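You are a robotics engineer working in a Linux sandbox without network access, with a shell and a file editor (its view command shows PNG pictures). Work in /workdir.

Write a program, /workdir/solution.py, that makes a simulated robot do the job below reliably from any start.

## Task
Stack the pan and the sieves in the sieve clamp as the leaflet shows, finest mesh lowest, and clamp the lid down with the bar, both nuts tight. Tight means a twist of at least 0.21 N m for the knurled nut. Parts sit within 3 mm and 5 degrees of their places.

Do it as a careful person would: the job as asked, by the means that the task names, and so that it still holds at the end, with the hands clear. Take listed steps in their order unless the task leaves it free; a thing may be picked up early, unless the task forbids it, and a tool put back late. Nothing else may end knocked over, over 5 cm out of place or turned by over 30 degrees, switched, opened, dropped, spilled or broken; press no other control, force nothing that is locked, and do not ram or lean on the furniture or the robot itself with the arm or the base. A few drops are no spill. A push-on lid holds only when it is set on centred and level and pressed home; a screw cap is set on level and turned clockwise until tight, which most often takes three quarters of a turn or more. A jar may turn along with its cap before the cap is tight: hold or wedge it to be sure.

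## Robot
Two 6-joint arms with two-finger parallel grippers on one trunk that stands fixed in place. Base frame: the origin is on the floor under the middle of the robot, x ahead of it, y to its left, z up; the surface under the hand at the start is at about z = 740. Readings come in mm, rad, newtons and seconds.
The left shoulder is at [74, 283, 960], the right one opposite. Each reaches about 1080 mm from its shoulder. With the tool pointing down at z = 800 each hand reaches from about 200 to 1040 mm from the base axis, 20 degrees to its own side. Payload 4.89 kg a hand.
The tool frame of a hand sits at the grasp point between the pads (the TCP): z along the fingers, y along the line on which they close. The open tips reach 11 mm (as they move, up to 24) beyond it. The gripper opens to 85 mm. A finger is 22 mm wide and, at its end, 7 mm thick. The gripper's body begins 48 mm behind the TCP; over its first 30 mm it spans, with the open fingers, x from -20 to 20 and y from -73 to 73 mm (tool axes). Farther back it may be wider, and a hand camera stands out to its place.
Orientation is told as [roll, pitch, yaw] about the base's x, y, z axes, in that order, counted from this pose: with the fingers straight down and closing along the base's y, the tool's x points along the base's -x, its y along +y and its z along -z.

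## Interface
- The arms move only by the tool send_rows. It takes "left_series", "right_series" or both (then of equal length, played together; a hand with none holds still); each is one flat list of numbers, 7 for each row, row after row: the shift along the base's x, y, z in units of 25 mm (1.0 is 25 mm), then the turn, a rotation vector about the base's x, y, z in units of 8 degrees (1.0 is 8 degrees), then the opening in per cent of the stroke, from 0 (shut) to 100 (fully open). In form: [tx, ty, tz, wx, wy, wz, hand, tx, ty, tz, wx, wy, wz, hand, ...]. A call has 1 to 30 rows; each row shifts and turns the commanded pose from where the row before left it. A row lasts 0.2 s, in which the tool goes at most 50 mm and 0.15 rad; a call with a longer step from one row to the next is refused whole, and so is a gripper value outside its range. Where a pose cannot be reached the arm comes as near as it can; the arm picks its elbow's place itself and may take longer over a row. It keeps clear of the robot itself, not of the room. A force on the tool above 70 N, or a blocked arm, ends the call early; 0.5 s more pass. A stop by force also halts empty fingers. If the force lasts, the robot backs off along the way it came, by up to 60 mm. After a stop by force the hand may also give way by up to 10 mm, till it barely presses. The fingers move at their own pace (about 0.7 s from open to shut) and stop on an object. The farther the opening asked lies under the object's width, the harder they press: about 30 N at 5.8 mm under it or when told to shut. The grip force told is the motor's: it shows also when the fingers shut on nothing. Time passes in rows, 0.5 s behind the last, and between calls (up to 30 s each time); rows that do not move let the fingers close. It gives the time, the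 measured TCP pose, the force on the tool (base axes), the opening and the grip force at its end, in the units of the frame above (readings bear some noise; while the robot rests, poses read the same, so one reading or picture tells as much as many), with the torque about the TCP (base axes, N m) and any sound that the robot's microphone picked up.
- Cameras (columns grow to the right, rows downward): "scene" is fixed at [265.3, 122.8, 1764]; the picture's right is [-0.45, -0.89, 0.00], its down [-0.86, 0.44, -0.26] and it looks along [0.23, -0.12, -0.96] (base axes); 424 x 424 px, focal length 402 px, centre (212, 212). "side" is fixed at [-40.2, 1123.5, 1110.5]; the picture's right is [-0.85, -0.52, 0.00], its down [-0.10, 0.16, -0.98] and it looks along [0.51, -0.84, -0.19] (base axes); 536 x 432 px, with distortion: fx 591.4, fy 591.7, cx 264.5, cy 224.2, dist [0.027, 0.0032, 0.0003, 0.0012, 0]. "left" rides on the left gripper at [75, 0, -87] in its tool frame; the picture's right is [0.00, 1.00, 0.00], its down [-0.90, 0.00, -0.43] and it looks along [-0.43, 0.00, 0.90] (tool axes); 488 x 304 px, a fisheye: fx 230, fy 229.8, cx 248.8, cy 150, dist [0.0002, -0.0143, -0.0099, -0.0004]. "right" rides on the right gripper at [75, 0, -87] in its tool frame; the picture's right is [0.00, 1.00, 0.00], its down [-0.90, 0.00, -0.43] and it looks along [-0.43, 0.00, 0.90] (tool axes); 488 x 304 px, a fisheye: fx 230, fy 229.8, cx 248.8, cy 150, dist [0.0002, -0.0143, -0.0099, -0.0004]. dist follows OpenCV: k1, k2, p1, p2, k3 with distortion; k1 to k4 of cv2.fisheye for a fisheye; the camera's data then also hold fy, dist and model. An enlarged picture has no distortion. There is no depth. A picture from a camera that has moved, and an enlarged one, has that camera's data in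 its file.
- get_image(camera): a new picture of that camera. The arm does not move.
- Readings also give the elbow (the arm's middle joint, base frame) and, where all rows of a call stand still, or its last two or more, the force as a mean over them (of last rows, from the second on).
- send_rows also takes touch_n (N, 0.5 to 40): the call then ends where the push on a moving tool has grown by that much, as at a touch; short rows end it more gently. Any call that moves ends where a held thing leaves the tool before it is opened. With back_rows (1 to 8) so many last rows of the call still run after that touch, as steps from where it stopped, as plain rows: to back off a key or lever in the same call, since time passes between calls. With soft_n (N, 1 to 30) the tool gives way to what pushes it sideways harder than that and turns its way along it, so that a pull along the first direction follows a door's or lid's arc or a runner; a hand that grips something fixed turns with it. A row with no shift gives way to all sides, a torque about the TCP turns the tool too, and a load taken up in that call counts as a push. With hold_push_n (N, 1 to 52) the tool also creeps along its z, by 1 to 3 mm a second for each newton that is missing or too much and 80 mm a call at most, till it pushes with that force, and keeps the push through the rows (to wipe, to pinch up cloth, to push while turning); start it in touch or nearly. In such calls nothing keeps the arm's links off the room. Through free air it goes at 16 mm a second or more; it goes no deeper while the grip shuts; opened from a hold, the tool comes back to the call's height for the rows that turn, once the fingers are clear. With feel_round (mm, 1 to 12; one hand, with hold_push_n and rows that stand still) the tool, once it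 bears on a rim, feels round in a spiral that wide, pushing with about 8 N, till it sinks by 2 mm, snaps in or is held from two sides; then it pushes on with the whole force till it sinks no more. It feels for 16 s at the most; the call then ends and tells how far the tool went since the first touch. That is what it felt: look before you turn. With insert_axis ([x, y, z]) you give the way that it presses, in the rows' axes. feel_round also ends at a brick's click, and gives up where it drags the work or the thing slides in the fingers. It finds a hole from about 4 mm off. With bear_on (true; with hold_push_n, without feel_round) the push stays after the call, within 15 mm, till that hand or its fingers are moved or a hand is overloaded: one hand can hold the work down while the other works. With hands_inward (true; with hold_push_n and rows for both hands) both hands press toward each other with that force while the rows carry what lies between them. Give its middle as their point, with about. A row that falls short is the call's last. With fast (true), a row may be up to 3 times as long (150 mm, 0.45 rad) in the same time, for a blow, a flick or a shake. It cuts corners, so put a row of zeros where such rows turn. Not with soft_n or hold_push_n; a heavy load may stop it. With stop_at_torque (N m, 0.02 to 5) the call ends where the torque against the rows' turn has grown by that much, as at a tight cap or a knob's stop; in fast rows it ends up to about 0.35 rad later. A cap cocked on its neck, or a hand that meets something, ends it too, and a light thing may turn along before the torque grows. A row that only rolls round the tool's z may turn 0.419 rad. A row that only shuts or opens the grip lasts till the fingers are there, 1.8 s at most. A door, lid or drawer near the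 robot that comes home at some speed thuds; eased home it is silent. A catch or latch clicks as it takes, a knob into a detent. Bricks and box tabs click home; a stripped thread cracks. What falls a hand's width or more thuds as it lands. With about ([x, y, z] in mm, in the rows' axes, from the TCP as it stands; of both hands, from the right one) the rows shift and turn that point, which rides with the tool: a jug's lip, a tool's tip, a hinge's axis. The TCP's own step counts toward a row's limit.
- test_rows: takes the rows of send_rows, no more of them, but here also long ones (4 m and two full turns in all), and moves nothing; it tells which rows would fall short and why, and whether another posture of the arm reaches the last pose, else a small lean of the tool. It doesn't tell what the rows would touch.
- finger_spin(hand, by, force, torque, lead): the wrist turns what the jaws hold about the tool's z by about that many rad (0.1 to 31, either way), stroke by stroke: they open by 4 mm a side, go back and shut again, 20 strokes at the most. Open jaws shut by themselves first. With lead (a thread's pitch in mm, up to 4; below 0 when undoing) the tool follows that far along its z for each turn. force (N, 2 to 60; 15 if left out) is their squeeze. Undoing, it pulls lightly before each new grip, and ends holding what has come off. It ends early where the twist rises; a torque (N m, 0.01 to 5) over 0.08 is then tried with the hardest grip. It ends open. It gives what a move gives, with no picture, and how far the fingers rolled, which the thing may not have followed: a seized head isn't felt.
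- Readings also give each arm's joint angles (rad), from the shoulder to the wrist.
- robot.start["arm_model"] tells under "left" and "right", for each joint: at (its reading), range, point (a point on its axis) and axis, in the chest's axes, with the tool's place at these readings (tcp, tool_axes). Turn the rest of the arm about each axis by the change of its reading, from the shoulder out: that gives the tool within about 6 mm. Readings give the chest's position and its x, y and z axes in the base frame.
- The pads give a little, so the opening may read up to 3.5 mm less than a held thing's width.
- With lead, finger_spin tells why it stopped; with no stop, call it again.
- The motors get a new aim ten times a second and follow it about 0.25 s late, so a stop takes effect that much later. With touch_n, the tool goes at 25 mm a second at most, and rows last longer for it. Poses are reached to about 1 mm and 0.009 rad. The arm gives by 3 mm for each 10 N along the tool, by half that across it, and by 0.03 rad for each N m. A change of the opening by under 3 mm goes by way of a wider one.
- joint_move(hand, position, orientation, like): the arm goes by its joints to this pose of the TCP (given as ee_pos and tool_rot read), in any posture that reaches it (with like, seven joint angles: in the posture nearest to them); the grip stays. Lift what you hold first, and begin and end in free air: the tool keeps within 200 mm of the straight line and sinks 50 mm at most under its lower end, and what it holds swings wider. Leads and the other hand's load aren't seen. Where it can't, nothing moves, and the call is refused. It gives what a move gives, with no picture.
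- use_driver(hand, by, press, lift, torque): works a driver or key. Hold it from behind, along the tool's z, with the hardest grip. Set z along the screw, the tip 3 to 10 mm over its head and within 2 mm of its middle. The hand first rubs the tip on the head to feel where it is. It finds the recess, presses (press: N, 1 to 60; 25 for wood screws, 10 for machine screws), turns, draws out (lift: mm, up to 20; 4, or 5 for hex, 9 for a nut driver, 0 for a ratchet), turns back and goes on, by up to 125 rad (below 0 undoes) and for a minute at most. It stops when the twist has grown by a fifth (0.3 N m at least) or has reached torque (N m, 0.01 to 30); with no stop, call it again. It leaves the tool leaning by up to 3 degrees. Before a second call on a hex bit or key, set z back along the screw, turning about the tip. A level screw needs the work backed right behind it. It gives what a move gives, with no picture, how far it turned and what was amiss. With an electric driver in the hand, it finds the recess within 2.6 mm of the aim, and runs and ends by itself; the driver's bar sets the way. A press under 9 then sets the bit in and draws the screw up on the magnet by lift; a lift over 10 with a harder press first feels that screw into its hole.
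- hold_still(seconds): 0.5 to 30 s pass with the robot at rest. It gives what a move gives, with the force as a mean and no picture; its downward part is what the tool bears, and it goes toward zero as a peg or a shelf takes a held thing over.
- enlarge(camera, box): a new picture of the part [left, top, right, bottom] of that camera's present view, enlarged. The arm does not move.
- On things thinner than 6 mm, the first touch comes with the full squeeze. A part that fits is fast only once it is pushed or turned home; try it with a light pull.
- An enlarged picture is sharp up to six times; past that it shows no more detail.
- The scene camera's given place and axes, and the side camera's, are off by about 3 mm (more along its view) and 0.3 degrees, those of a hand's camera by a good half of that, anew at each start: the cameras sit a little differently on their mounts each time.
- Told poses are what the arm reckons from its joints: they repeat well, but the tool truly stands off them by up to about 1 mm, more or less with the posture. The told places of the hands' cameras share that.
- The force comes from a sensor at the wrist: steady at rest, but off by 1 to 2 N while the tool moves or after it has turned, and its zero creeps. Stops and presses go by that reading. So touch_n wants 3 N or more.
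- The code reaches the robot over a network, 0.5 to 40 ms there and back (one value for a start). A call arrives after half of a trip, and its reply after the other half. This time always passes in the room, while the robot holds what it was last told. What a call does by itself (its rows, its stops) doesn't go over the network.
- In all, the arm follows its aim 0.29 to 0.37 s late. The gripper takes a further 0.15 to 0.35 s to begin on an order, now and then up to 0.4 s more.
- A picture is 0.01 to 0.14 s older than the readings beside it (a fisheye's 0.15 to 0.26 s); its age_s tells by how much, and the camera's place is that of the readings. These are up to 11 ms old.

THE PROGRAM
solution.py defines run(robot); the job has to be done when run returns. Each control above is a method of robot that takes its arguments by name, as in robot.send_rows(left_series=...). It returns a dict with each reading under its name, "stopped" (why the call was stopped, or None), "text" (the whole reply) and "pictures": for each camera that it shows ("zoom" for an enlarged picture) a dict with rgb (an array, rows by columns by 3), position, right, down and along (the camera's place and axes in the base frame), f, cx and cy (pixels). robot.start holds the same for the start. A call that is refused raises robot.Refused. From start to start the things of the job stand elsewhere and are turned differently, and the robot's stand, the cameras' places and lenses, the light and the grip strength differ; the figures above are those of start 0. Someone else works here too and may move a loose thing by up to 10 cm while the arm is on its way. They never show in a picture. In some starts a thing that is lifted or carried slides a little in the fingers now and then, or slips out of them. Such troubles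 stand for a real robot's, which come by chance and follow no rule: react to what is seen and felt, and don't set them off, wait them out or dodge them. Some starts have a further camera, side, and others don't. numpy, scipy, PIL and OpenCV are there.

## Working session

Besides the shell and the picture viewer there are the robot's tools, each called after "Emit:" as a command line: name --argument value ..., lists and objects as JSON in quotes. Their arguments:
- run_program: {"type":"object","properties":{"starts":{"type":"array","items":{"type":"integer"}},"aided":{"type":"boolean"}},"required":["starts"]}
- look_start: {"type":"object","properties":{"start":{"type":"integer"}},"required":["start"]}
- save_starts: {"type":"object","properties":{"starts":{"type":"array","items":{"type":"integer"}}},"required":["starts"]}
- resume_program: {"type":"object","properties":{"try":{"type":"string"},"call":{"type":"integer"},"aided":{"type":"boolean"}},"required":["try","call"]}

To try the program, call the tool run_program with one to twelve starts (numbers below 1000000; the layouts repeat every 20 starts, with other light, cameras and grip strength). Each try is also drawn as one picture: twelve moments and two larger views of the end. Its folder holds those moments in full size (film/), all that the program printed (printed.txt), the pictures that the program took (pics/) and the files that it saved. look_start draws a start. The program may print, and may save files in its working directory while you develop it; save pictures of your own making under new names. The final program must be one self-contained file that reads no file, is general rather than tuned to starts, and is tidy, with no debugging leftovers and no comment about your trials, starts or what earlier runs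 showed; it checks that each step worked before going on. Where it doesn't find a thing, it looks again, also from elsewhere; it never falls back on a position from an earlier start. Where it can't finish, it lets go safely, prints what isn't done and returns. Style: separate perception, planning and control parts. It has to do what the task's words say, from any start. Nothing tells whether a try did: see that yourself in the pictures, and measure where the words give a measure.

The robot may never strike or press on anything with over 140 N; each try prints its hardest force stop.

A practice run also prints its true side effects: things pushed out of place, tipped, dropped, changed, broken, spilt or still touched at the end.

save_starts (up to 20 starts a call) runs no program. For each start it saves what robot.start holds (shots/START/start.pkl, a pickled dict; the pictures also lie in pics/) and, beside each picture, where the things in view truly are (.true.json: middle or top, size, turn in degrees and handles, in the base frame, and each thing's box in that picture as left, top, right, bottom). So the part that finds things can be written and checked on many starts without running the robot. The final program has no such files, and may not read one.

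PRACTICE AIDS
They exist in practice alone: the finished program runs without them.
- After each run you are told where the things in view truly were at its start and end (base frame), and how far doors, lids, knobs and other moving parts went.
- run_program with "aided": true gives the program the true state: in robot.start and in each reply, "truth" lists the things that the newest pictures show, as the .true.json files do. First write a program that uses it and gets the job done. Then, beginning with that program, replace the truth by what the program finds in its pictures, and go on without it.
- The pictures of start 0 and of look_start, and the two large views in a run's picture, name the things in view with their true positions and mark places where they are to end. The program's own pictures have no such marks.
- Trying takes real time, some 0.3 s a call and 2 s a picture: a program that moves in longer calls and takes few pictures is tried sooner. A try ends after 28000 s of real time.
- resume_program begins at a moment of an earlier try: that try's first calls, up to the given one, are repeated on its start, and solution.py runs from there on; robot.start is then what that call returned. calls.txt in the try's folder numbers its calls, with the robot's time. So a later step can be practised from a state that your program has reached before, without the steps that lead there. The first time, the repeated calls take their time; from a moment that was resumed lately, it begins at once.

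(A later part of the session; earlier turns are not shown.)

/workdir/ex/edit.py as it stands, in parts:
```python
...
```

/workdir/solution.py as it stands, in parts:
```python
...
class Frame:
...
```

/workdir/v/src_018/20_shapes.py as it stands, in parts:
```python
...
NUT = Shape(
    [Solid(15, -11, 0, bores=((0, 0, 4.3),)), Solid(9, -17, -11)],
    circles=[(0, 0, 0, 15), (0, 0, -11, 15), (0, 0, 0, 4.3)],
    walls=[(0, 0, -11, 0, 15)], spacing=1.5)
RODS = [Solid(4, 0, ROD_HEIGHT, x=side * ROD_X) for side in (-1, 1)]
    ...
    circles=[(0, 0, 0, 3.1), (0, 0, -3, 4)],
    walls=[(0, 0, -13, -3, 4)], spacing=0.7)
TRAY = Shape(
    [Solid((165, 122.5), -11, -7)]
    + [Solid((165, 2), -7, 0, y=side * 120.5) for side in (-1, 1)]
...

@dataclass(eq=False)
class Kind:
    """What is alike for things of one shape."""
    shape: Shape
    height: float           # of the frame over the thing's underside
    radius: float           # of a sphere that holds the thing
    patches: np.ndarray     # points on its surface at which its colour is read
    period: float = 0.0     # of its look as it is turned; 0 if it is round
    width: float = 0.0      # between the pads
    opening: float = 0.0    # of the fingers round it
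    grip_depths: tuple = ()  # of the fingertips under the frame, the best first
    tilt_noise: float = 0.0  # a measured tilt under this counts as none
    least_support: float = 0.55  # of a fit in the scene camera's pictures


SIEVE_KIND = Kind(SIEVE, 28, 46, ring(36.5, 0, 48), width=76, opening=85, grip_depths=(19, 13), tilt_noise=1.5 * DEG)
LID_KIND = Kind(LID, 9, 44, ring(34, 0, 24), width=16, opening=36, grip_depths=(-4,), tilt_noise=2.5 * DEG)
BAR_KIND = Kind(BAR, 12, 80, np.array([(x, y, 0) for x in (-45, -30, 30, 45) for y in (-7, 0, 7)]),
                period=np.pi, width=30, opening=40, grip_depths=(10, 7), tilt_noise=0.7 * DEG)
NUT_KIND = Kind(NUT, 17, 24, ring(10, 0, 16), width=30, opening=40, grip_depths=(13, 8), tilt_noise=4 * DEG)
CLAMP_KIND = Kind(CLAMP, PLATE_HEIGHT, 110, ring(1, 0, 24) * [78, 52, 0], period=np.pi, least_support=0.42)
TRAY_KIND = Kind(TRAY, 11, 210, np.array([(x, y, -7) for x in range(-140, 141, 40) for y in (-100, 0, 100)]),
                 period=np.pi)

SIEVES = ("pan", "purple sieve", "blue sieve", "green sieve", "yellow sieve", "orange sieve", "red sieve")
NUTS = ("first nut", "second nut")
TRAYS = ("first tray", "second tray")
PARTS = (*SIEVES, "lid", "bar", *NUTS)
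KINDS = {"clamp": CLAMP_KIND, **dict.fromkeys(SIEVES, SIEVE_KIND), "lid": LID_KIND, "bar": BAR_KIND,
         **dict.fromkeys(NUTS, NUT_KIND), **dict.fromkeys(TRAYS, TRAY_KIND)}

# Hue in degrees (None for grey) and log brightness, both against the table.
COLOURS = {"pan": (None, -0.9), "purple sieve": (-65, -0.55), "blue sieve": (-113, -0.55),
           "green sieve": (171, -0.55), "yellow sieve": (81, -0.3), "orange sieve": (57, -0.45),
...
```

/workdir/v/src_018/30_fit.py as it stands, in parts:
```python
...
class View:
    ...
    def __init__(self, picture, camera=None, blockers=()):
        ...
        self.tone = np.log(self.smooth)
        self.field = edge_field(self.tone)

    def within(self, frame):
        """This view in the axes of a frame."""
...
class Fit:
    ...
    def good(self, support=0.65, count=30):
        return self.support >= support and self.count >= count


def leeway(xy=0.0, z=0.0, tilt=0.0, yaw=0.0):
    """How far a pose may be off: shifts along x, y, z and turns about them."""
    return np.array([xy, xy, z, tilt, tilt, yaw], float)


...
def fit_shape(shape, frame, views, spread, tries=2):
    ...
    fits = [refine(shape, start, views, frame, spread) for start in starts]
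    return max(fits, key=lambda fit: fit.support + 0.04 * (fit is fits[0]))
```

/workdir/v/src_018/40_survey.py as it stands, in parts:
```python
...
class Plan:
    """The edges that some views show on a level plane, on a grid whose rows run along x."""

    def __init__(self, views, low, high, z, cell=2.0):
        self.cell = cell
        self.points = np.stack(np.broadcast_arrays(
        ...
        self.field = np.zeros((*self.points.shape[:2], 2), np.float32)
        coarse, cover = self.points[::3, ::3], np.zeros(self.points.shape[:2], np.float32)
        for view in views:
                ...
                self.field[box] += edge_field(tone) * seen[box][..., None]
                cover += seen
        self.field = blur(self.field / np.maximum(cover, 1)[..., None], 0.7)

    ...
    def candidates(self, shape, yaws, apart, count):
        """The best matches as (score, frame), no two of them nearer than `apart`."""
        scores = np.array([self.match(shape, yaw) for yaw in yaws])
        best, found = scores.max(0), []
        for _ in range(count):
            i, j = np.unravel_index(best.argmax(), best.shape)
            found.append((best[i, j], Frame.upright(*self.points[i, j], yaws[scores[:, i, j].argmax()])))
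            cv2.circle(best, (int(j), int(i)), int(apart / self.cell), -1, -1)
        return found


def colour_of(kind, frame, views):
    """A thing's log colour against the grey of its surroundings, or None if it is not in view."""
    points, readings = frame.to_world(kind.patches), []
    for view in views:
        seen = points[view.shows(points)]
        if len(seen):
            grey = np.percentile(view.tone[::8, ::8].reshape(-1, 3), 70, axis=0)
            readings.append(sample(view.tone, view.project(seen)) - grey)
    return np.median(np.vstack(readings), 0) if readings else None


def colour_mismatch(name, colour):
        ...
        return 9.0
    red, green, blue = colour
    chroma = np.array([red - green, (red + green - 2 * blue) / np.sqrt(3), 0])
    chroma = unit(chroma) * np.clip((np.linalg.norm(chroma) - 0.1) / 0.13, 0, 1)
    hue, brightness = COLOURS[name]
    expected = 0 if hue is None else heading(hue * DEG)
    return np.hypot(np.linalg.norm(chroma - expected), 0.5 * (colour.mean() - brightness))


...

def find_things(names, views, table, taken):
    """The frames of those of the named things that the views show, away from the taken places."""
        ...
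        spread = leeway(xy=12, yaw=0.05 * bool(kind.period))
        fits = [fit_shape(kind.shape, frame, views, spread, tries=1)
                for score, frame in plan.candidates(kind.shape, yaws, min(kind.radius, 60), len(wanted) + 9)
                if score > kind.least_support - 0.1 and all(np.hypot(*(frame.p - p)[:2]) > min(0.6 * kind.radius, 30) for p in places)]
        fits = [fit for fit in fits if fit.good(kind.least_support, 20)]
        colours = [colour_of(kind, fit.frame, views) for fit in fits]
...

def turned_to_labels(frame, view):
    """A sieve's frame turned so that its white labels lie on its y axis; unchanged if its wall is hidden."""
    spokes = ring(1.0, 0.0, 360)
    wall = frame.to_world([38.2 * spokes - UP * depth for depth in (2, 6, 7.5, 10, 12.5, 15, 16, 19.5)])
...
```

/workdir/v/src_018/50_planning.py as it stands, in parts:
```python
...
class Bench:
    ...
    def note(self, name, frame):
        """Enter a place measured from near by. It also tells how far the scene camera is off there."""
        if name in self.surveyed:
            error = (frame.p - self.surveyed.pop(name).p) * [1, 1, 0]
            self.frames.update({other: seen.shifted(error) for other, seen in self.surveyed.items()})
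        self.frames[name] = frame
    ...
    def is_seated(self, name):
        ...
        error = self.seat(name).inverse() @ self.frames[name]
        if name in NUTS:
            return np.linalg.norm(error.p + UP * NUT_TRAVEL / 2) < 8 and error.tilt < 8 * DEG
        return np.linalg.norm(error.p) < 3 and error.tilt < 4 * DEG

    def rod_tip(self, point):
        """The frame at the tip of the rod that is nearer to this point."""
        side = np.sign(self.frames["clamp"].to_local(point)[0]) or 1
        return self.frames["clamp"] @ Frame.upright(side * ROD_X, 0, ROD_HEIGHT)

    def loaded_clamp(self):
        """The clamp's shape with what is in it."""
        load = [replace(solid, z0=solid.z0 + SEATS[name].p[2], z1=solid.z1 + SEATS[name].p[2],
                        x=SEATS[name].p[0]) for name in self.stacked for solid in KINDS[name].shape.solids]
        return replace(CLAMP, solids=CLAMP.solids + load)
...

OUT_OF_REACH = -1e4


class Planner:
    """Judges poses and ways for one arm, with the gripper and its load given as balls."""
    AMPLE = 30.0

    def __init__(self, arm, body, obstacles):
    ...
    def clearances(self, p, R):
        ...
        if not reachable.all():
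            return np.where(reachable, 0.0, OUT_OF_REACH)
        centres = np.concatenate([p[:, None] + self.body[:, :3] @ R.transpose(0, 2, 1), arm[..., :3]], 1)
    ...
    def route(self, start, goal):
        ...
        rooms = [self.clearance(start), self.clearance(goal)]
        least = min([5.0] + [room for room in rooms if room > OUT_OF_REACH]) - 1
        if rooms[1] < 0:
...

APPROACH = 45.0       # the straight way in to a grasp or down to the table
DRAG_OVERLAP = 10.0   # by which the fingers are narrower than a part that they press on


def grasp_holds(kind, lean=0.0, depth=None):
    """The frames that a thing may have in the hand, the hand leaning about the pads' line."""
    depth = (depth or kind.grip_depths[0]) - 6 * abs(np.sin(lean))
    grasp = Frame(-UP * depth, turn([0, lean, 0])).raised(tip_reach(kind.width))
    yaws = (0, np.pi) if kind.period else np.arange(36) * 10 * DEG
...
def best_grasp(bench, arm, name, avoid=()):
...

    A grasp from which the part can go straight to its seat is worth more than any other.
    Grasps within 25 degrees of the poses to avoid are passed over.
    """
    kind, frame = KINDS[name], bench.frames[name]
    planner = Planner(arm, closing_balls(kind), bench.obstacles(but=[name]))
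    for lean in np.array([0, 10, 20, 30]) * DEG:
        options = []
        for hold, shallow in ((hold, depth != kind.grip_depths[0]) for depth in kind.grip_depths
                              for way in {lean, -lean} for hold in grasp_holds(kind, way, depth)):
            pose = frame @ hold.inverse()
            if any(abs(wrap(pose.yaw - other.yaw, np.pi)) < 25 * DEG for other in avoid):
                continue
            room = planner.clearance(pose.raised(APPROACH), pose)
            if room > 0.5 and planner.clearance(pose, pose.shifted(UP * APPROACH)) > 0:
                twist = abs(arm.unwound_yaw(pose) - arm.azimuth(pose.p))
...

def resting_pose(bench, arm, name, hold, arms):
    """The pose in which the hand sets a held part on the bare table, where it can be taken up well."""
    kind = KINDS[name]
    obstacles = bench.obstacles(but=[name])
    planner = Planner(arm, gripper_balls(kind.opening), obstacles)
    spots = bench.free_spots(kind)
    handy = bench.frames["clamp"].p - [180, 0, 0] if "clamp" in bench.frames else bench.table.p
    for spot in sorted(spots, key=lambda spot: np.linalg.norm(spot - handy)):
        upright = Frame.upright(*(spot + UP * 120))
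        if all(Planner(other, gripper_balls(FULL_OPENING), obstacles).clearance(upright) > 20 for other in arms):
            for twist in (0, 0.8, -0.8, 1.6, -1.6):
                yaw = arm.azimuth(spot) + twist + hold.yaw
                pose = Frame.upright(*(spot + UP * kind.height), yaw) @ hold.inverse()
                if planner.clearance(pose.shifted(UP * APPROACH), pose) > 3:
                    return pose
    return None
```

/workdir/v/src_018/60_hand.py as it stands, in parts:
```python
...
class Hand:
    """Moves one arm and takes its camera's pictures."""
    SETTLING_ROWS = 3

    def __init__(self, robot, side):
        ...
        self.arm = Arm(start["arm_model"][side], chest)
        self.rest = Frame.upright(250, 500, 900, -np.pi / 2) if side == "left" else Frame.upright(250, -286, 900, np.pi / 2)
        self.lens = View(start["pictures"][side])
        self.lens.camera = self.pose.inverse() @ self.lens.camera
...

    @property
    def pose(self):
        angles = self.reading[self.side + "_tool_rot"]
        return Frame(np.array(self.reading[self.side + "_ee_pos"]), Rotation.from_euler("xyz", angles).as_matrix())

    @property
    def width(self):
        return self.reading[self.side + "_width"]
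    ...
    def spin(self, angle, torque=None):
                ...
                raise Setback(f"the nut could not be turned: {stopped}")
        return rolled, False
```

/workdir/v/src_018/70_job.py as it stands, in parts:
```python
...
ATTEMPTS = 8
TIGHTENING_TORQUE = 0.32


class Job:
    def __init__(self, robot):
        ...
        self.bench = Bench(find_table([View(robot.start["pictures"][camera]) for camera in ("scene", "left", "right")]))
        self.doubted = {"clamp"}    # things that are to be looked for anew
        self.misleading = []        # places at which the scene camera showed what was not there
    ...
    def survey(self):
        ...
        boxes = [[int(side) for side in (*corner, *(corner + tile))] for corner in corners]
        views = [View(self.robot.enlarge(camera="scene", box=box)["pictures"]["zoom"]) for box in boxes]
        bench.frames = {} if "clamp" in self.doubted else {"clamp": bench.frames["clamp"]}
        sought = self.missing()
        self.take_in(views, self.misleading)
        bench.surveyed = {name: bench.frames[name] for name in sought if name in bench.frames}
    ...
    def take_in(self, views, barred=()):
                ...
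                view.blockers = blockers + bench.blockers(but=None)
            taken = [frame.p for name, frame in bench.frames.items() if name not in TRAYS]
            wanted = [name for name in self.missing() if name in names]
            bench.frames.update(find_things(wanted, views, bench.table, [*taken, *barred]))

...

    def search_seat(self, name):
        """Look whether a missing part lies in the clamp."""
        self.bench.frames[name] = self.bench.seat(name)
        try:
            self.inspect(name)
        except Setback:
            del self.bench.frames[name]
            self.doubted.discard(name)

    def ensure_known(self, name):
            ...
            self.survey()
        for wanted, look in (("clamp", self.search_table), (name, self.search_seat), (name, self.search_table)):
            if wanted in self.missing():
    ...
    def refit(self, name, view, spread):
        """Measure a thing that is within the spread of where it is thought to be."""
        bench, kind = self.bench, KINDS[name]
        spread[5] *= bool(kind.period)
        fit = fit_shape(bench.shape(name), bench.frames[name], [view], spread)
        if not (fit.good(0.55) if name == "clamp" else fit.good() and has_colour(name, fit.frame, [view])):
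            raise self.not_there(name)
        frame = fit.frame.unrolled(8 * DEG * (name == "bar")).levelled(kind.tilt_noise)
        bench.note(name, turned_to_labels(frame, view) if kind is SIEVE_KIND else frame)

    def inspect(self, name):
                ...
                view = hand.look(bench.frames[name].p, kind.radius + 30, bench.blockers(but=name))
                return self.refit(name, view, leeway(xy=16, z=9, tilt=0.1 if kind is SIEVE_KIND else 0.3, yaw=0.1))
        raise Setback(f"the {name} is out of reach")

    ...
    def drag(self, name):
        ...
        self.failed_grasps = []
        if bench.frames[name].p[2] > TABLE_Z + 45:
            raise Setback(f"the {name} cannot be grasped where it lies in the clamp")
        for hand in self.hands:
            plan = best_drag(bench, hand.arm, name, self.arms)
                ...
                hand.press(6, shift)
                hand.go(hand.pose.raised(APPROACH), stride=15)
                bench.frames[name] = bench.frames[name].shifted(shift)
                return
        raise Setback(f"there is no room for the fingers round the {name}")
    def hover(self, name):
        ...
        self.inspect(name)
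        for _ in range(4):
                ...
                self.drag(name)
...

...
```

```bash
cd /workdir && cat > ex/e1.py <<'E'
exec(open('ex/edit.py').read())
sub('src/20_shapes.py',[
('''    [Solid(15, -11, 0, bores=((0, 0, 4.3),)), Solid(9, -17, -11)],
    circles=[(0, 0, 0, 15), (0, 0, -11, 15), (0, 0, 0, 4.3)],
''','''    [Solid(15, -11, 0, bores=((0, 0, 4.3),)), Solid(9, -17, -11)],
    circles=[(0, 0, 0, 15), (0, 0, -11, 15), (0, 0, 0, 4.3), (0, 0, -17, 9), (0, 0, -17, 5.4)],
'''),
('''    walls=[(0, 0, -13, -3, 4)], spacing=0.7)
''','''    walls=[(0, 0, -13, -3, 4)], spacing=0.7)
ROD_TIP_IN_BAR = replace(ROD_TIP, circles=[*ROD_TIP.circles, (0, 0, -14, 5.25)])
'''),
])
cut('src/20_shapes.py','@dataclass(eq=False)','SIEVES = (','''@dataclass(eq=False)
class Kind:
    """What is alike for things of one shape."""
    shape: Shape
    height: float                # of the frame over the thing's underside
    radius: float                # of a sphere that holds the thing
    patches: np.ndarray          # points on its surface at which its colour is read
    period: float = 0.0          # of its look as it is turned; 0 if it is round
    width: float = 0.0           # between the pads
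    opening: float = 0.0         # of the fingers round it
    grip_depths: tuple = ()      # of the fingertips under the frame, the best first
    tilt_noise: float = 0.0      # a measured tilt under this counts as none
    least_support: float = 0.55  # of a fit in the scene camera's pictures
    toppled: tuple = ()          # (tilt, height of the frame) of the other ways in which it can lie

    @property
    def rests(self):
        return ((0.0, self.height), *self.toppled)


TOPPLED_TILT = 30 * DEG
SIEVE_KIND = Kind(SIEVE, 28, 46, ring(36.5, 0, 48), width=76, opening=85, grip_depths=(19, 13),
                  tilt_noise=1.5 * DEG, toppled=((90 * DEG, 38), (180 * DEG, 0)))
LID_KIND = Kind(LID, 9, 44, ring(34, 0, 24), width=16, opening=36, grip_depths=(-4,), tilt_noise=2.5 * DEG)
BAR_KIND = Kind(BAR, 12, 80, np.array([(x, y, 0) for x in (-45, -30, 30, 45) for y in (-7, 0, 7)]),
                period=np.pi, width=30, opening=40, grip_depths=(10, 7), tilt_noise=0.7 * DEG)
NUT_KIND = Kind(NUT, 17, 24, ring(10, 0, 16), width=30, opening=40, grip_depths=(13, 8),
                tilt_noise=4 * DEG, toppled=((45 * DEG, 18.4), (90 * DEG, 15), (180 * DEG, 0)))
CLAMP_KIND = Kind(CLAMP, PLATE_HEIGHT, 110, ring(1, 0, 24) * [78, 52, 0], period=np.pi, least_support=0.42)
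TRAY_KIND = Kind(TRAY, 11, 210, np.array([(x, y, -7) for x in range(-140, 141, 40) for y in (-100, 0, 100)]),
                 period=np.pi)

''')
sub('src/30_fit.py',[
('''        self.field = edge_field(self.tone)

''','''        self.grey = np.percentile(self.tone[::8, ::8].reshape(-1, 3), 70, axis=0)
        self.field = edge_field(self.tone)

'''),
('''    return max(fits, key=lambda fit: fit.support + 0.04 * (fit is fits[0]))
''','''    return max(fits, key=lambda fit: fit.support + 0.04 * (fit is fits[0]))


def fit_part(kind, frame, views):
    """Where a loose part lies near this frame, and in which of the ways in which it can lie."""
    turnable = kind.period or frame.tilt > TOPPLED_TILT
    spread = leeway(xy=16, z=9, tilt=0.1 if kind is SIEVE_KIND else 0.3, yaw=0.1 * bool(turnable))
    expected = fit_shape(kind.shape, frame, views, spread)
    if expected.good(0.95) or not kind.toppled:
        return expected
    middle, fits = frame.raised(-kind.height / 2).p, [expected]
    for tilt, height in kind.rests:
        aslant = 0 < tilt < np.pi
        for yaw in np.arange(8 if aslant else 1) * np.pi / 4:
            R = turn(heading(yaw) * tilt)
            lying = Frame(np.append(middle[:2] + R[:2, 2] * kind.height / 2, TABLE_Z + TRAY_FLOOR / 2 + height), R)
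            fits.append(fit_shape(kind.shape, lying, views, leeway(xy=16, z=5, tilt=0.05, yaw=0.4 * aslant), tries=1))
    return max(fits, key=lambda fit: fit.support * fit.good() + 0.04 * (fit is expected))


def sight(shape, frame, view):
    """How far a mark stands to the side of where it is expected; None if it is not made out near there."""
    fit = fit_shape(shape, frame, [view], leeway(xy=4))
    offset = fit.frame.p - frame.p
    return offset if fit.good(0.55, 20) and np.linalg.norm(offset) < 5 else None
'''),
])
sub('src/40_survey.py',[
('''    """The edges that some views show on a level plane, on a grid whose rows run along x."""

    def __init__(self, views, low, high, z, cell=2.0):
''','''    """The edges and colours that some views show on a level plane, on a grid whose rows run along x."""

    def __init__(self, views, low, high, z, cell=2.0):
'''),
('''        coarse, cover =''','''        self.colours = np.zeros(self.points.shape, np.float32)
        coarse, cover ='''),
('''                cover += seen
''','''                self.colours[seen] = tone[seen[box]] - view.grey
                cover += seen
'''),
('''        scores = np.array([self.match(shape, yaw) for yaw in yaws])
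        best, found = scores.max(0), []
        for _ in range(count):
            i, j = np.unravel_index(best.argmax(), best.shape)
            found.append((best[i, j], Frame.upright(*self.points[i, j], yaws[scores[:, i, j].argmax()])))
            cv2.circle(best, (int(j), int(i)), int(apart / self.cell), -1, -1)
        return found
''','''        scores = np.array([self.match(shape, yaw) for yaw in yaws])
        return [(score, Frame.upright(*self.points[i, j], yaws[scores[:, i, j].argmax()]))
                for score, i, j in self.peaks(scores.max(0), apart, count)]

    def peaks(self, scores, apart, count):
        """The highest scores as (score, row, column), no two of them nearer than `apart`."""
        scores, found = scores.astype(np.float32), []
        for _ in range(count):
            i, j = np.unravel_index(scores.argmax(), scores.shape)
            found.append((scores[i, j], i, j))
            cv2.circle(scores, (int(j), int(i)), int(apart / self.cell), -1, -1)
        return found
'''),
('''            grey = np.percentile(view.tone[::8, ::8].reshape(-1, 3), 70, axis=0)
            readings.append(sample(view.tone, view.project(seen)) - grey)
''','''            readings.append(sample(view.tone, view.project(seen)) - view.grey)
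'''),
('''    red, green, blue = colour
    chroma = np.array([red - green, (red + green - 2 * blue) / np.sqrt(3), 0])
    chroma = unit(chroma) * np.clip((np.linalg.norm(chroma) - 0.1) / 0.13, 0, 1)
    hue, brightness = COLOURS[name]
    expected = 0 if hue is None else heading(hue * DEG)
    return np.hypot(np.linalg.norm(chroma - expected), 0.5 * (colour.mean() - brightness))
''','''    chroma = colour @ np.array([[1, -1, 0], np.array([1, 1, -2]) / np.sqrt(3)]).T
    chroma = unit(chroma) * np.clip((np.linalg.norm(chroma, axis=-1, keepdims=True) - 0.1) / 0.13, 0, 1)
    hue, brightness = COLOURS[name]
    expected = 0 if hue is None else heading(hue * DEG)[:2]
    return np.hypot(np.linalg.norm(chroma - expected, axis=-1), 0.5 * (colour.mean(-1) - brightness))
'''),
('''        fits = [fit_shape(kind.shape, frame, views, spread, tries=1)
                for score, frame in plan.candidates(kind.shape, yaws, min(kind.radius, 60), len(wanted) + 9)
                if score > kind.least_support - 0.1 and all(np.hypot(*(frame.p - p)[:2]) > min(0.6 * kind.radius, 30) for p in places)]
''','''        fits = [fit_shape(kind.shape, frame, views, spread, tries=1)
                for score, frame in plan.candidates(kind.shape, yaws, min(kind.radius, 60), len(wanted) + 9)
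                if score > kind.least_support - 0.1 and is_apart(frame.p, places, min(0.6 * kind.radius, 30))]
'''),
('''def find_things(''','''def is_apart(point, places, distance):
    return all(np.hypot(*(point - place)[:2]) > distance for place in places)


def find_things('''),
('''def turned_to_labels(frame, view):
    """A sieve's frame turned so that its white labels lie on its y axis; unchanged if its wall is hidden."""
''','''def find_blots(name, views, table, taken):
    """Frames at the largest patches of a part's colour away from the taken places; it may lie there toppled."""
    kind = KINDS[name]
    plan = Plan(views, table.p - TABLE_HALF, table.p + TABLE_HALF, TABLE_Z + kind.width / 2)
    alike = colour_mismatch(name, plan.colours) < (0.2 if COLOURS[name][0] is None else 0.4)
    shares = blur(alike.astype(np.float32), kind.width / 2 / plan.cell)
    points = [plan.points[i, j] for share, i, j in plan.peaks(shares, kind.width, 8) if share > 0.06]
    return [Frame.upright(x, y, TABLE_Z + kind.height) for x, y, z in points if is_apart((x, y, z), taken, 30)][:3]


def turned_to_labels(frame, view):
    """A sieve's frame turned so that its white labels lie on its y axis; unchanged if its wall is hidden."""
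'''),
])
sub('src/50_planning.py',[
('''        if name in self.surveyed:
            error = (frame.p - self.surveyed.pop(name).p) * [1, 1, 0]
''','''        seen = self.surveyed.pop(name, None)
        if seen and frame.tilt < TOPPLED_TILT:
            error = (frame.p - seen.p) * [1, 1, 0]
'''),
('''{other: seen.shifted(error) for other, seen in self.surveyed.items()}''','''{other: place.shifted(error) for other, place in self.surveyed.items()}'''),
('''    def rod_tip(self, point):
        """The frame at the tip of the rod that is nearer to this point."""
        side = np.sign(self.frames["clamp"].to_local(point)[0]) or 1
        return self.frames["clamp"] @ Frame.upright(side * ROD_X, 0, ROD_HEIGHT)
''','''    def rod_tip(self, point):
        """The shape and the frame of the tip of the rod that is nearer to this point."""
        side = np.sign(self.frames["clamp"].to_local(point)[0]) or 1
        shape = ROD_TIP_IN_BAR if "bar" in self.stacked else ROD_TIP
        return shape, self.frames["clamp"] @ Frame.upright(side * ROD_X, 0, ROD_HEIGHT)

    def taken_places(self):
        return [frame.p for name, frame in self.frames.items() if name not in TRAYS]
'''),
('''OUT_OF_REACH = -1e4


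class Planner:
    """Judges poses and ways for one arm, with the gripper and its load given as balls."""
    AMPLE = 30.0
''','''class Planner:
    """Judges poses and ways for one arm, with the gripper and its load given as balls."""
    AMPLE, OUT_OF_REACH = 30.0, -1e4
'''),
('np.where(reachable, 0.0, OUT_OF_REACH)','np.where(reachable, 0.0, self.OUT_OF_REACH)'),
('if room > OUT_OF_REACH','if room > self.OUT_OF_REACH'),
('''APPROACH = 45.0       # the straight way in to a grasp or down to the table
DRAG_OVERLAP = 10.0   # by which the fingers are narrower than a part that they press on


def grasp_holds(kind, lean=0.0, depth=None):
    """The frames that a thing may have in the hand, the hand leaning about the pads' line."""
    depth = (depth or kind.grip_depths[0]) - 6 * abs(np.sin(lean))
''','''APPROACH = 45.0         # the height of the straight way in to a grasp or down to the table
DRAG_OVERLAP = 10.0     # by which the fingers are narrower than a part that they press on
STEEPEST_GRASP, STEEPEST_RELEASE = 49 * DEG, 56 * DEG


def approach_to(pose):
    """The pose from which the hand goes straight along its fingers to this one."""
    return pose.raised(APPROACH / pose.axis[2])


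def grasp_holds(kind, lean=0.0, depth=None):
    """The frames that a thing may have in the hand, the hand leaning about the pads' line."""
    depth = (depth or kind.grip_depths[0]) - 6 * abs(np.sin(lean))
    if np.cos(lean) < 0:    # from below, the fingertips end half way up its side
        depth = -kind.shape.solids[0].z0 / 2
'''),
('''    A grasp from which the part can go straight to its seat is worth more than any other.
    Grasps within 25 degrees of the poses to avoid are passed over.
    """
    kind, frame = KINDS[name], bench.frames[name]
    planner = Planner(arm, closing_balls(kind), bench.obstacles(but=[name]))
    for lean in np.array([0, 10, 20, 30]) * DEG:
''','''    A grasp from which the part can go straight to its seat is worth more than any other.
    A toppled part is taken aslant, so that it can be set down a quarter turn nearer to upright.
    Grasps within 25 degrees of the poses to avoid are passed over.
    """
    kind, frame = KINDS[name], bench.frames[name]
    planner = Planner(arm, closing_balls(kind), bench.obstacles(but=[name]))
    leans = np.array([0, 10, 20, 30]) * DEG
    if frame.tilt > TOPPLED_TILT:
        leans = frame.tilt + np.array([-45, -30, 30]) * DEG
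    for lean in leans:
'''),
('''            if any(abs(wrap(pose.yaw - other.yaw, np.pi)) < 25 * DEG for other in avoid):
                continue
            room = planner.clearance(pose.raised(APPROACH), pose)
''','''            if pose.tilt > STEEPEST_GRASP or any(abs(wrap(pose.yaw - other.yaw, np.pi)) < 25 * DEG for other in avoid):
                continue
            room = planner.clearance(approach_to(pose), pose)
'''),
])
cut('src/50_planning.py','def resting_pose(',None,'''def resting_pose(bench, arm, name, hold, arms):
    """The pose in which the hand sets a held part on the bare table, as near to upright as it can."""
    kind, obstacles = KINDS[name], bench.obstacles(but=[name])
    planner = Planner(arm, gripper_balls(kind.opening), obstacles)
    takers = [Planner(other, gripper_balls(FULL_OPENING), obstacles) for other in arms]
    handy = bench.frames["clamp"].p - [180, 0, 0] if "clamp" in bench.frames else bench.table.p
    spots = sorted(bench.free_spots(kind), key=lambda spot: np.linalg.norm(spot - handy))
    rests = [(tilt, height) for tilt, height in kind.rests
             if abs(hold.tilt - tilt) < STEEPEST_RELEASE and abs(np.sin(2 * tilt)) < 0.1]
    for (tilt, height), spot in itertools.product(rests, spots):
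        if all(taker.clearance(Frame.upright(*(spot + UP * 120))) > 20 for taker in takers):
            for twist in (0, 0.8, -0.8, 1.6, -1.6):
                R = turn(UP * (arm.azimuth(spot) + twist)) @ turn(unit(lean_to(hold.axis)) * (tilt - hold.tilt))
                pose = Frame(spot + UP * height - R @ hold.p, R)
                if min(planner.clearance(end, pose) for end in (pose.shifted(UP * APPROACH), approach_to(pose))) > 3:
                    return pose
    return None


''')
sub('src/60_hand.py',[
('''        self.rest = Frame.upright(250, 500, 900, -np.pi / 2) if side == "left" else Frame.upright(250, -286, 900, np.pi / 2)
''','''        self.rest = self.RESTS[side]
'''),
('''    SETTLING_ROWS = 3
''','''    RESTS = {"left": Frame.upright(250, 500, 900, -np.pi / 2), "right": Frame.upright(250, -286, 900, np.pi / 2)}
    SETTLING_ROWS = 3
    STROKE = 1.2    # of one slow turn of a nut
'''),
('''    @property
    def held(self):''','''    @property
    def torque(self):
        """About the vertical; positive while the hand turns something clockwise."""
        return self.reading[self.side + "_torque"][2]

    @property
    def held(self):'''),
('''        return rolled, False
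''','''        return rolled, False

    def twist(self, point, torque):
        """With the TCP at this point, shut and turn slowly clockwise. Returns whether that took this torque."""
        opening = self.opening
        self.go(Frame.upright(*point, self.arm.azimuth(point) + self.STROKE / 2))
        unloaded = self.torque
        self.set_opening(0)
        rise = max(torque - (self.torque - unloaded), 0.05)
        stopped = self.send([np.append([0, 0, 0], -UP * self.STROKE / 30)] * 30, stop_at_torque=rise)
        self.set_opening(opening)
        return "torque" in (stopped or "")
'''),
])
sub('src/70_job.py',[
('''TIGHTENING_TORQUE = 0.32
''','''SNUG_TORQUE = 0.25
TIGHT_TORQUES = (0.4, 0.4, 0.35, 0.3)   # N m, stroke by stroke: a weak grip slips before the first is reached
'''),
('''        self.doubted = {"clamp"}    # things''','''        self.overview = []          # the scene camera's latest views
        self.doubted = {"clamp"}    # things'''),
('''        views = [View(self.robot.enlarge(camera="scene", box=box)["pictures"]["zoom"]) for box in boxes]
''','''        self.overview = [View(self.robot.enlarge(camera="scene", box=box)["pictures"]["zoom"]) for box in boxes]
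'''),
('self.take_in(views, self.misleading)','self.take_in(self.overview, self.misleading)'),
('''            taken = [frame.p for name, frame in bench.frames.items() if name not in TRAYS]
''',''),
('[*taken, *barred]','[*bench.taken_places(), *barred]'),
('''self.search_seat), (name''','''self.search_likely), (name'''),
('''    def search_seat(self, name):
        """Look whether a missing part lies in the clamp."""
        self.bench.frames[name] = self.bench.seat(name)
        try:
            self.inspect(name)
        except Setback:
            del self.bench.frames[name]
            self.doubted.discard(name)
''','''    def search_likely(self, name):
        """Look for a missing part in the clamp, and where the scene camera shows its colour."""
        bench = self.bench
        blots = find_blots(name, self.overview, bench.table, bench.taken_places()) if KINDS[name].toppled else []
        for frame in (bench.seat(name), *blots):
            bench.frames[name] = frame
            try:
                return self.inspect(name)
            except Setback:
                del bench.frames[name]
                self.doubted.discard(name)
'''),
('''        bench, kind = self.bench, KINDS[name]
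        spread[5] *= bool(kind.period)
        fit = fit_shape(bench.shape(name), bench.frames[name], [view], spread)
        if not (fit.good(0.55) if name == "clamp" else fit.good() and has_colour(name, fit.frame, [view])):
            raise self.not_there(name)
        frame = fit.frame.unrolled(8 * DEG * (name == "bar")).levelled(kind.tilt_noise)
''','''        frame = self.bench.frames[name]
        spread[5] *= bool(KINDS[name].period or frame.tilt > TOPPLED_TILT)
        self.accept(name, fit_shape(self.bench.shape(name), frame, [view], spread), view)

    def accept(self, name, fit, view):
        """Note a thing's measured place, if the fit is a good one."""
        bench, kind = self.bench, KINDS[name]
        if not fit.good(0.55 if name == "clamp" else 0.65):
            raise self.not_there(name)
        frame = fit.frame.unrolled(8 * DEG * (name == "bar")).levelled(kind.tilt_noise)
'''),
('''                return self.refit(name, view, leeway(xy=16, z=9, tilt=0.1 if kind is SIEVE_KIND else 0.3, yaw=0.1))
''','''                fit = fit_part(kind, bench.frames[name], [view])
                if np.linalg.norm(fit.frame.p - bench.seat(name).p) > 14 and not has_colour(name, fit.frame, [view]):
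                    raise self.not_there(name)
                return self.accept(name, fit, view)
'''),
('''        if bench.frames[name].p[2] > TABLE_Z + 45:
            raise Setback(f"the {name} cannot be grasped where it lies in the clamp")
''','''        if bench.frames[name].p[2] > TABLE_Z + 45 or bench.frames[name].tilt > TOPPLED_TILT:
            raise Setback(f"the {name} can be neither grasped nor slid as it lies")
'''),
('''(bench.frames[name] @ hold.inverse()).raised(APPROACH))''','''approach_to(bench.frames[name] @ hold.inverse()))'''),
('''        square = hand.hold.nudged(-np.array([0, 0, 0, lean_to(hand.hold.axis)[0], 0, 0]))
''',''),
('fit_shape(kind.shape, square, [view], spread)','fit_shape(kind.shape, hand.hold, [view], spread)'),
('''        hand.go(hand.pose.raised(APPROACH), stride=15)

    def set_aside''','''        hand.go(approach_to(hand.pose), stride=15)

    def set_aside'''),
('''bench.rod_tip(hand.eye).p]), 20, held)
        self.refit("clamp", view, leeway(xy=14, yaw=0.06))
        tip = bench.rod_tip(hand.eye)
        fit = fit_shape(ROD_TIP, tip, [view], leeway(xy=4))
        if fit.good():
            bench.frames["clamp"] = bench.frames["clamp"].shifted(fit.frame.p - tip.p)
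''','''tip.p]), 20, held)
        self.refit("clamp", view, leeway(xy=14, yaw=0.06))
        offset = sight(*bench.rod_tip(hand.eye), view)
        if offset is not None:
            bench.frames["clamp"] = bench.frames["clamp"].shifted(offset)
'''),
('''        held = [(KINDS[hand.load].shape, hand.held)] if hand.load else []
''','''        held, (_, tip) = [(KINDS[hand.load].shape, hand.held)], bench.rod_tip(hand.eye)
'''),
('''        if name in NUTS:
            shape, mark, radius = ROD_TIP, bench.rod_tip(bench.seat(name).p), 12
        elif name == "bar":
            shape, mark, radius = ROD_TIP, bench.rod_tip(hand.eye), 12
''','''        if name in NUTS or name == "bar":
            shape, mark, radius = *bench.rod_tip(bench.seat(name).p if name in NUTS else hand.eye), 12
'''),
('''        fit = fit_shape(shape, mark, [view], leeway(xy=4))
        if not fit.good(0.55, 20):
            raise Setback(f"the seat of the {name} cannot be made out")
        offset = fit.frame.p - mark.p
''','''        offset = sight(shape, mark, view)
        if offset is None:
            raise Setback(f"the seat of the {name} cannot be made out")
'''),
('''        for _ in range(4):
            hand = hand or self.pick(name)''','''        for _ in range(6):
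            hand = hand or self.pick(name)'''),
('''        nut, _ = self.find_nut(hand, name)
''','''        nut, gap = self.find_nut(hand, name)
'''),
('''        _, tight = hand.spin(25, TIGHTENING_TORQUE)
''','''        hand.spin((gap + 1.5) / THREAD_PITCH * 2 * np.pi, SNUG_TORQUE)
        tight = any(hand.twist(grasp.p, torque) for torque in TIGHT_TORQUES)
'''),
('''for name in (*NUTS[::-1], NUTS[1]):''','''for name in NUTS[::-1] * 2:     # in turn and twice, since each nut eases or loads the other'''),
])
E
python3 ex/e1.py && ./build.sh; python3 -m pyflakes solution.py 2>/dev/null | head
```

```text
1651 solution.py
```

```bash
cd /workdir && cat > ex/t.py <<'E'
exec(open('dev.py').read())
import os
from multiprocessing import Pool
def one(d):
    L,P=getlog(os.path.basename(d)); o=[]
    for i,e in enumerate(L):
        if 'inspect' in e['who'] and e['shape'] in('SIEVE','NUT'):
            kind=SIEVE_KIND if e['shape']=='SIEVE' else NUT_KIND
            v=logview(e,P); f=Frame(*e['frame']); r=fit_part(kind,f,[v])
            alt=[]
            if r.support<0.97 or r.frame.tilt>0.5:
                o.append(f"#{i} {e['shape'][0]} {e['support']:.2f}>{r.support:.2f}/{r.count} t{r.frame.tilt/DEG:.0f} z{r.frame.p[2]:.0f}")
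    return d[5:8]+d[-3:]+' '+' | '.join(o)
with Pool(4) as p:
    for s in p.imap(one,sorted(glob.glob('runs/01[78]*'))): print(s)
E
nproc; time python3 ex/t.py
```

```text
2
017121 #11 S 0.93>0.93/203 t0 z767 | #43 S 0.96>0.96/205 t0 z770 | #51 S 0.94>0.90/210 t2 z768 | #91 N 0.98>0.93/138 t16 z757
017122 #3 S 0.95>0.95/202 t1 z767 | #11 S 0.96>0.96/203 t0 z770 | #14 S 0.97>0.96/206 t0 z767 | #22 S 0.97>0.97/209 t0 z771 | #30 S 0.97>0.97/201 t0 z771 | #57 S 0.96>0.96/209 t0 z771 | #82 N 0.99>0.95/127 t1 z759 | #90 N 1.00>0.97/127 t1 z759
017125 #3 S 0.95>0.95/202 t1 z766 | #19 S 0.96>0.96/202 t0 z771 | #30 S 0.95>0.95/207 t0 z770 | #38 S 0.93>0.93/208 t1 z771 | #54 S 0.97>0.97/206 t0 z767
017126 #3 S 0.96>0.96/209 t1 z771 | #11 S 0.94>0.94/204 t0 z767 | #51 S 0.96>0.96/202 t0 z767
017127 #3 S 0.95>0.95/209 t1 z771 | #14 S 0.95>0.95/202 t1 z770 | #22 S 0.96>0.96/205 t0 z771 | #30 S 0.96>0.95/205 t0 z767 | #38 S 0.97>0.97/207 t0 z772 | #46 S 0.97>0.96/207 t1 z771 | #54 S 0.96>0.96/206 t0 z772
017128 #3 S 0.96>0.96/207 t1 z770 | #19 S 0.96>0.96/205 t0 z770 | #27 S 0.95>0.95/202 t1 z766 | #30 S 0.91>0.91/202 t0 z767 | #38 S 0.96>0.96/206 t0 z772 | #46 S 0.97>0.97/205 t0 z772 | #54 S 0.94>0.94/210 t1 z772
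017129 #11 S 0.96>0.93/202 t0 z770
017130 #3 S 0.97>0.97/204 t1 z766 | #27 S 0.95>0.95/202 t1 z771
017131 #3 S 0.92>0.92/202 t1 z767 | #6 S 0.93>0.93/202 t1 z766 | #14 S 0.97>0.97/201 t1 z771 | #22 S 0.96>0.96/202 t0 z771 | #30 S 0.95>0.95/208 t0 z771 | #54 S 0.91>0.91/205 t0 z770
017132 #27 S 0.96>0.96/202 t0 z772
017133 #3 S 0.96>0.96/202 t1 z771 | #11 S 0.96>0.96/204 t0 z767 | #14 S 0.97>0.97/203 t0 z767 | #22 S 0.96>0.96/207 t0 z771 | #46 S 0.96>0.96/202 t0 z767 | #54 S 0.95>0.95/202 t0 z767 | #86 N 0.95>0.95/127 t2 z755
017135 #3 S 0.97>0.97/205 t0 z771 | #27 S 0.96>0.96/202 t0 z771 | #43 S 0.97>0.97/205 t0 z771 | #51 S 0.97>0.96/206 t0 z771
018121 #3 S 0.95>0.95/202 t1 z766 | #12 S 0.96>0.96/166 t0 z785 | #21 S 0.97>0.97/202 t4 z769 | #48 S 0.97>0.97/205 t0 z770 | #56 S 0.94>0.94/202 t0 z767 | #88 N 0.99>0.96/138 t16 z757 | #90 N 0.99>0.96/138 t16 z757
018134 #12 S 0.43>0.43/208 t1 z770 | #31 S 0.95>0.95/202 t0 z767 | #34 S 0.95>0.95/201 t0 z767 | #58 S 0.94>0.94/209 t1 z771
018136 #3 S 0.96>0.96/201 t1 z771 | #13 S 0.94>0.94/202 t0 z772 | #45 S 0.96>0.96/215 t4 z770 | #53 S 0.92>0.92/210 t1 z769 | #85 N 0.97>0.97/127 t1 z759
018137 #3 S 0.96>0.96/206 t1 z767 | #6 S 0.92>0.92/206 t1 z766 | #15 S 0.96>0.96/166 t0 z785 | #16 S 0.95>0.95/209 t0 z771 | #24 S 0.96>0.96/202 t0 z767 | #32 S 0.92>0.92/204 t0 z771 | #40 S 0.96>0.96/202 t4 z770 | #56 S 0.93>0.93/209 t1 z772
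018138 #3 S 0.94>0.94/208 t0 z771 | #21 S 0.96>0.96/206 t0 z771 | #29 S 0.97>0.97/205 t1 z771 | #37 S 0.96>0.96/202 t0 z767 | #53 S 0.97>0.97/202 t0 z767
018139 #3 S 0.97>0.97/204 t0 z770 | #13 S 0.94>0.94/204 t0 z767 | #32 S 0.96>0.96/207 t0 z770 | #40 S 0.96>0.96/202 t0 z771
018140 #3 S 0.94>0.94/209 t1 z771 | #13 S 0.96>0.96/207 t0 z771 | #21 S 0.95>0.95/205 t1 z772 | #29 S 0.95>0.95/202 t0 z771 | #45 S 0.95>0.95/210 t1 z771 | #53 S 0.95>0.95/201 t0 z767 | #77 N 0.95>0.95/127 t1 z761
018143 #3 S 0.96>0.96/202 t1 z770 | #37 S 0.97>0.97/207 t0 z771 | #53 S 0.96>0.96/210 t1 z768 | #85 N 0.96>0.96/127 t14 z756
018144 #3 S 0.95>0.95/202 t1 z770 | #15 S 0.93>0.93/165 t1 z785 | #16 S 0.95>0.95/202 t1 z766 | #24 S 0.95>0.95/202 t0 z770 | #32 S 0.95>0.95/202 t0 z771 | #40 S 0.97>0.97/202 t0 z771 | #56 S 0.93>0.93/202 t0 z766
018146 #3 S 0.96>0.96/207 t1 z770 | #12 S 0.96>0.96/166 t0 z785 | #13 S 0.92>0.92/202 t1 z767 | #37 S 0.97>0.97/209 t0 z771 | #53 S 0.95>0.95/202 t0 z766 | #77 N 0.97>0.93/137 t16 z757 | #80 N 0.92>0.92/118 t32 z753 | #82 N 0.90>0.93/128 t2 z752 | #84 N 0.91>0.91/117 t34 z752 | #86 N 0.91>0.92/116 t33 z752 | #87 N 0.88>0.96/169 t179 z741 | #89 N 0.90>0.94/127 t2 z751 | #91 N 0.81>0.94/168 t178 z740 | #93 N 0.85>0.95/168 t179 z740 | #94 N 0.83>0.94/127 t2 z752
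018152 #3 S 0.96>0.96/203 t0 z766 | #12 S 0.56>0.56/207 t3 z769 | #14 S 0.97>0.97/164 t0 z785 | #15 S 0.92>0.92/209 t0 z770 | #23 S 0.96>0.96/206 t0 z767 | #55 S 0.97>0.97/207 t0 z771
018153 #3 S 0.93>0.93/201 t1 z769 | #12 S 0.95>0.95/164 t0 z784 | #13 S 0.97>0.97/202 t0 z766 | #29 S 0.96>0.96/204 t1 z770 | #37 S 0.95>0.95/209 t4 z769 | #40 S 0.93>0.93/202 t0 z766 | #48 S 0.96>0.96/202 t0 z766 | #56 S 0.94>0.94/202 t0 z766
real	1m17.665s
user	2m8.759s
sys	0m3.560s
```

```bash
cd /workdir && python3 - <<'E'
exec(open('ex/edit.py').read())
cut('src/30_fit.py','def fit_part(','def sight(','''def fit_part(kind, frame, views):
    """Where a loose part lies near this frame, and in which of the ways in which it can lie."""
    turnable = bool(kind.period or frame.tilt > TOPPLED_TILT)
    spread = leeway(xy=16, z=9, tilt=0.1 if kind is SIEVE_KIND else 0.3, yaw=0.1 * turnable)
    middle, fits = frame.raised(-kind.height / 2).p, [fit_shape(kind.shape, frame, views, spread)]
    for tilt, height in kind.rests if kind.toppled else ():
        aslant = 0 < tilt < np.pi
        for yaw in np.arange(8 if aslant else 1) * np.pi / 4:
            R = turn(heading(yaw) * tilt)
            lying = Frame(np.append(middle[:2] + R[:2, 2] * kind.height / 2, TABLE_Z + TRAY_FLOOR / 2 + height), R)
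            fits.append(fit_shape(kind.shape, lying, views, leeway(xy=16, z=5, tilt=0.05, yaw=0.4 * aslant), tries=1))
    return max(fits, key=lambda fit: fit.evidence + 10 * (fit is fits[0]))


''')
sub('src/30_fit.py',[('''        return self.support >= support and self.count >= count
''','''        return self.support >= support and self.count >= count

    @property
    def evidence(self):
        """The edge points that are met, less twice those that are not."""
        return self.count * (3 * self.support - 2)
''')])
E
cat > ex/t.py <<'E'
exec(open('dev.py').read())
import os
from multiprocessing import Pool
_f=fit_shape; REC=[]
def fit_shape(*a,**k):
    r=_f(*a,**k); REC.append(r); return r
def one(d):
    L,P=getlog(os.path.basename(d)); o=[]; mm={'SIEVE':[],'NUT':[]}
    for i,e in enumerate(L):
        if 'inspect' in e['who'] and e['shape'] in('SIEVE','NUT'):
            kind=SIEVE_KIND if e['shape']=='SIEVE' else NUT_KIND
            v=logview(e,P); f=Frame(*e['frame']); REC.clear(); r=fit_part(kind,f,[v])
            alt=max((x for x in REC if x.frame.axis@r.frame.axis<0.87),key=lambda x:x.evidence)
            if r.frame.tilt>0.5 or r.evidence-alt.evidence<25:
                o.append(f"#{i} {e['shape'][0]} {r.support:.2f}/{r.count} t{r.frame.tilt/DEG:.0f} z{r.frame.p[2]:.0f} ev {r.evidence:.0f} alt t{alt.frame.tilt/DEG:.0f} {alt.evidence:.0f}")
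            else: mm[e['shape']].append(round(r.evidence-alt.evidence))
    return d[5:8]+d[-3:]+' '+str({k:sorted(v)[:3] for k,v in mm.items()})+' | '.join(o)
with Pool(2) as p:
    for s in p.imap(one,sorted(glob.glob('runs/01[78]*'))): print(s)
E
time python3 ex/t.py
```

```text
017121 {'SIEVE': [119, 128, 149], 'NUT': [65, 65, 70]}
017122 {'SIEVE': [149, 155, 155], 'NUT': [66, 69]}
017125 {'SIEVE': [134, 153, 164], 'NUT': [73, 80]}
017126 {'SIEVE': [113, 154, 162], 'NUT': []}
017127 {'SIEVE': [109, 118, 151], 'NUT': [71, 74]}
017128 {'SIEVE': [107, 158, 159], 'NUT': [60, 76]}
017129 {'SIEVE': [90, 114, 122], 'NUT': [31, 67]}
017130 {'SIEVE': [133, 144, 149], 'NUT': [56, 57, 58]}
017131 {'SIEVE': [114, 117, 121], 'NUT': [42, 45, 60]}
017132 {'SIEVE': [115, 156, 160], 'NUT': []}
017133 {'SIEVE': [104, 146, 156], 'NUT': [67]}#86 N 0.98/168 t180 z744 ev 159 alt t2 112
017135 {'SIEVE': [127, 144, 150], 'NUT': [46]}#83 N 0.99/126 t13 z759 ev 123 alt t42 105
018121 {'SIEVE': [86, 147, 149], 'NUT': [54, 63, 77]}
018134 {'SIEVE': [139, 147, 147], 'NUT': [63, 64]}#12 S 0.46/174 t93 z779 ev -108 alt t91 -120
018136 {'SIEVE': [119, 120, 135], 'NUT': [65, 65]}
018137 {'SIEVE': [102, 146, 146], 'NUT': [70, 83]}
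018138 {'SIEVE': [137, 150, 159], 'NUT': [65, 71]}
018139 {'SIEVE': [90, 123, 129], 'NUT': [55, 57]}
018140 {'SIEVE': [90, 125, 130], 'NUT': [31, 74]}#89 N 0.98/127 t1 z759 ev 121 alt t179 105
018143 {'SIEVE': [90, 101, 104], 'NUT': [70, 73]}
018144 {'SIEVE': [83, 98, 109], 'NUT': [46]}#80 N 0.98/127 t0 z760 ev 121 alt t179 117
018146 {'SIEVE': [113, 141, 143], 'NUT': [93]}#80 N 0.90/168 t178 z740 ev 120 alt t2 106 | #82 N 0.92/169 t178 z740 ev 130 alt t2 101 | #84 N 0.92/168 t178 z740 ev 129 alt t2 106 | #86 N 0.93/168 t178 z740 ev 132 alt t2 106 | #87 N 0.96/169 t179 z741 ev 148 alt t2 107 | #89 N 0.93/168 t179 z740 ev 135 alt t2 103 | #91 N 0.94/168 t178 z740 ev 138 alt t2 103 | #93 N 0.95/168 t179 z740 ev 141 alt t3 103 | #94 N 0.94/168 t179 z740 ev 138 alt t2 106
018152 {'SIEVE': [109, 128, 144], 'NUT': [77, 79]}#12 S 0.58/202 t4 z762 ev -53 alt t89 -64
018153 {'SIEVE': [107, 126, 129], 'NUT': [67, 72]}
real	3m38.628s
user	6m52.470s
sys	0m4.577s
```

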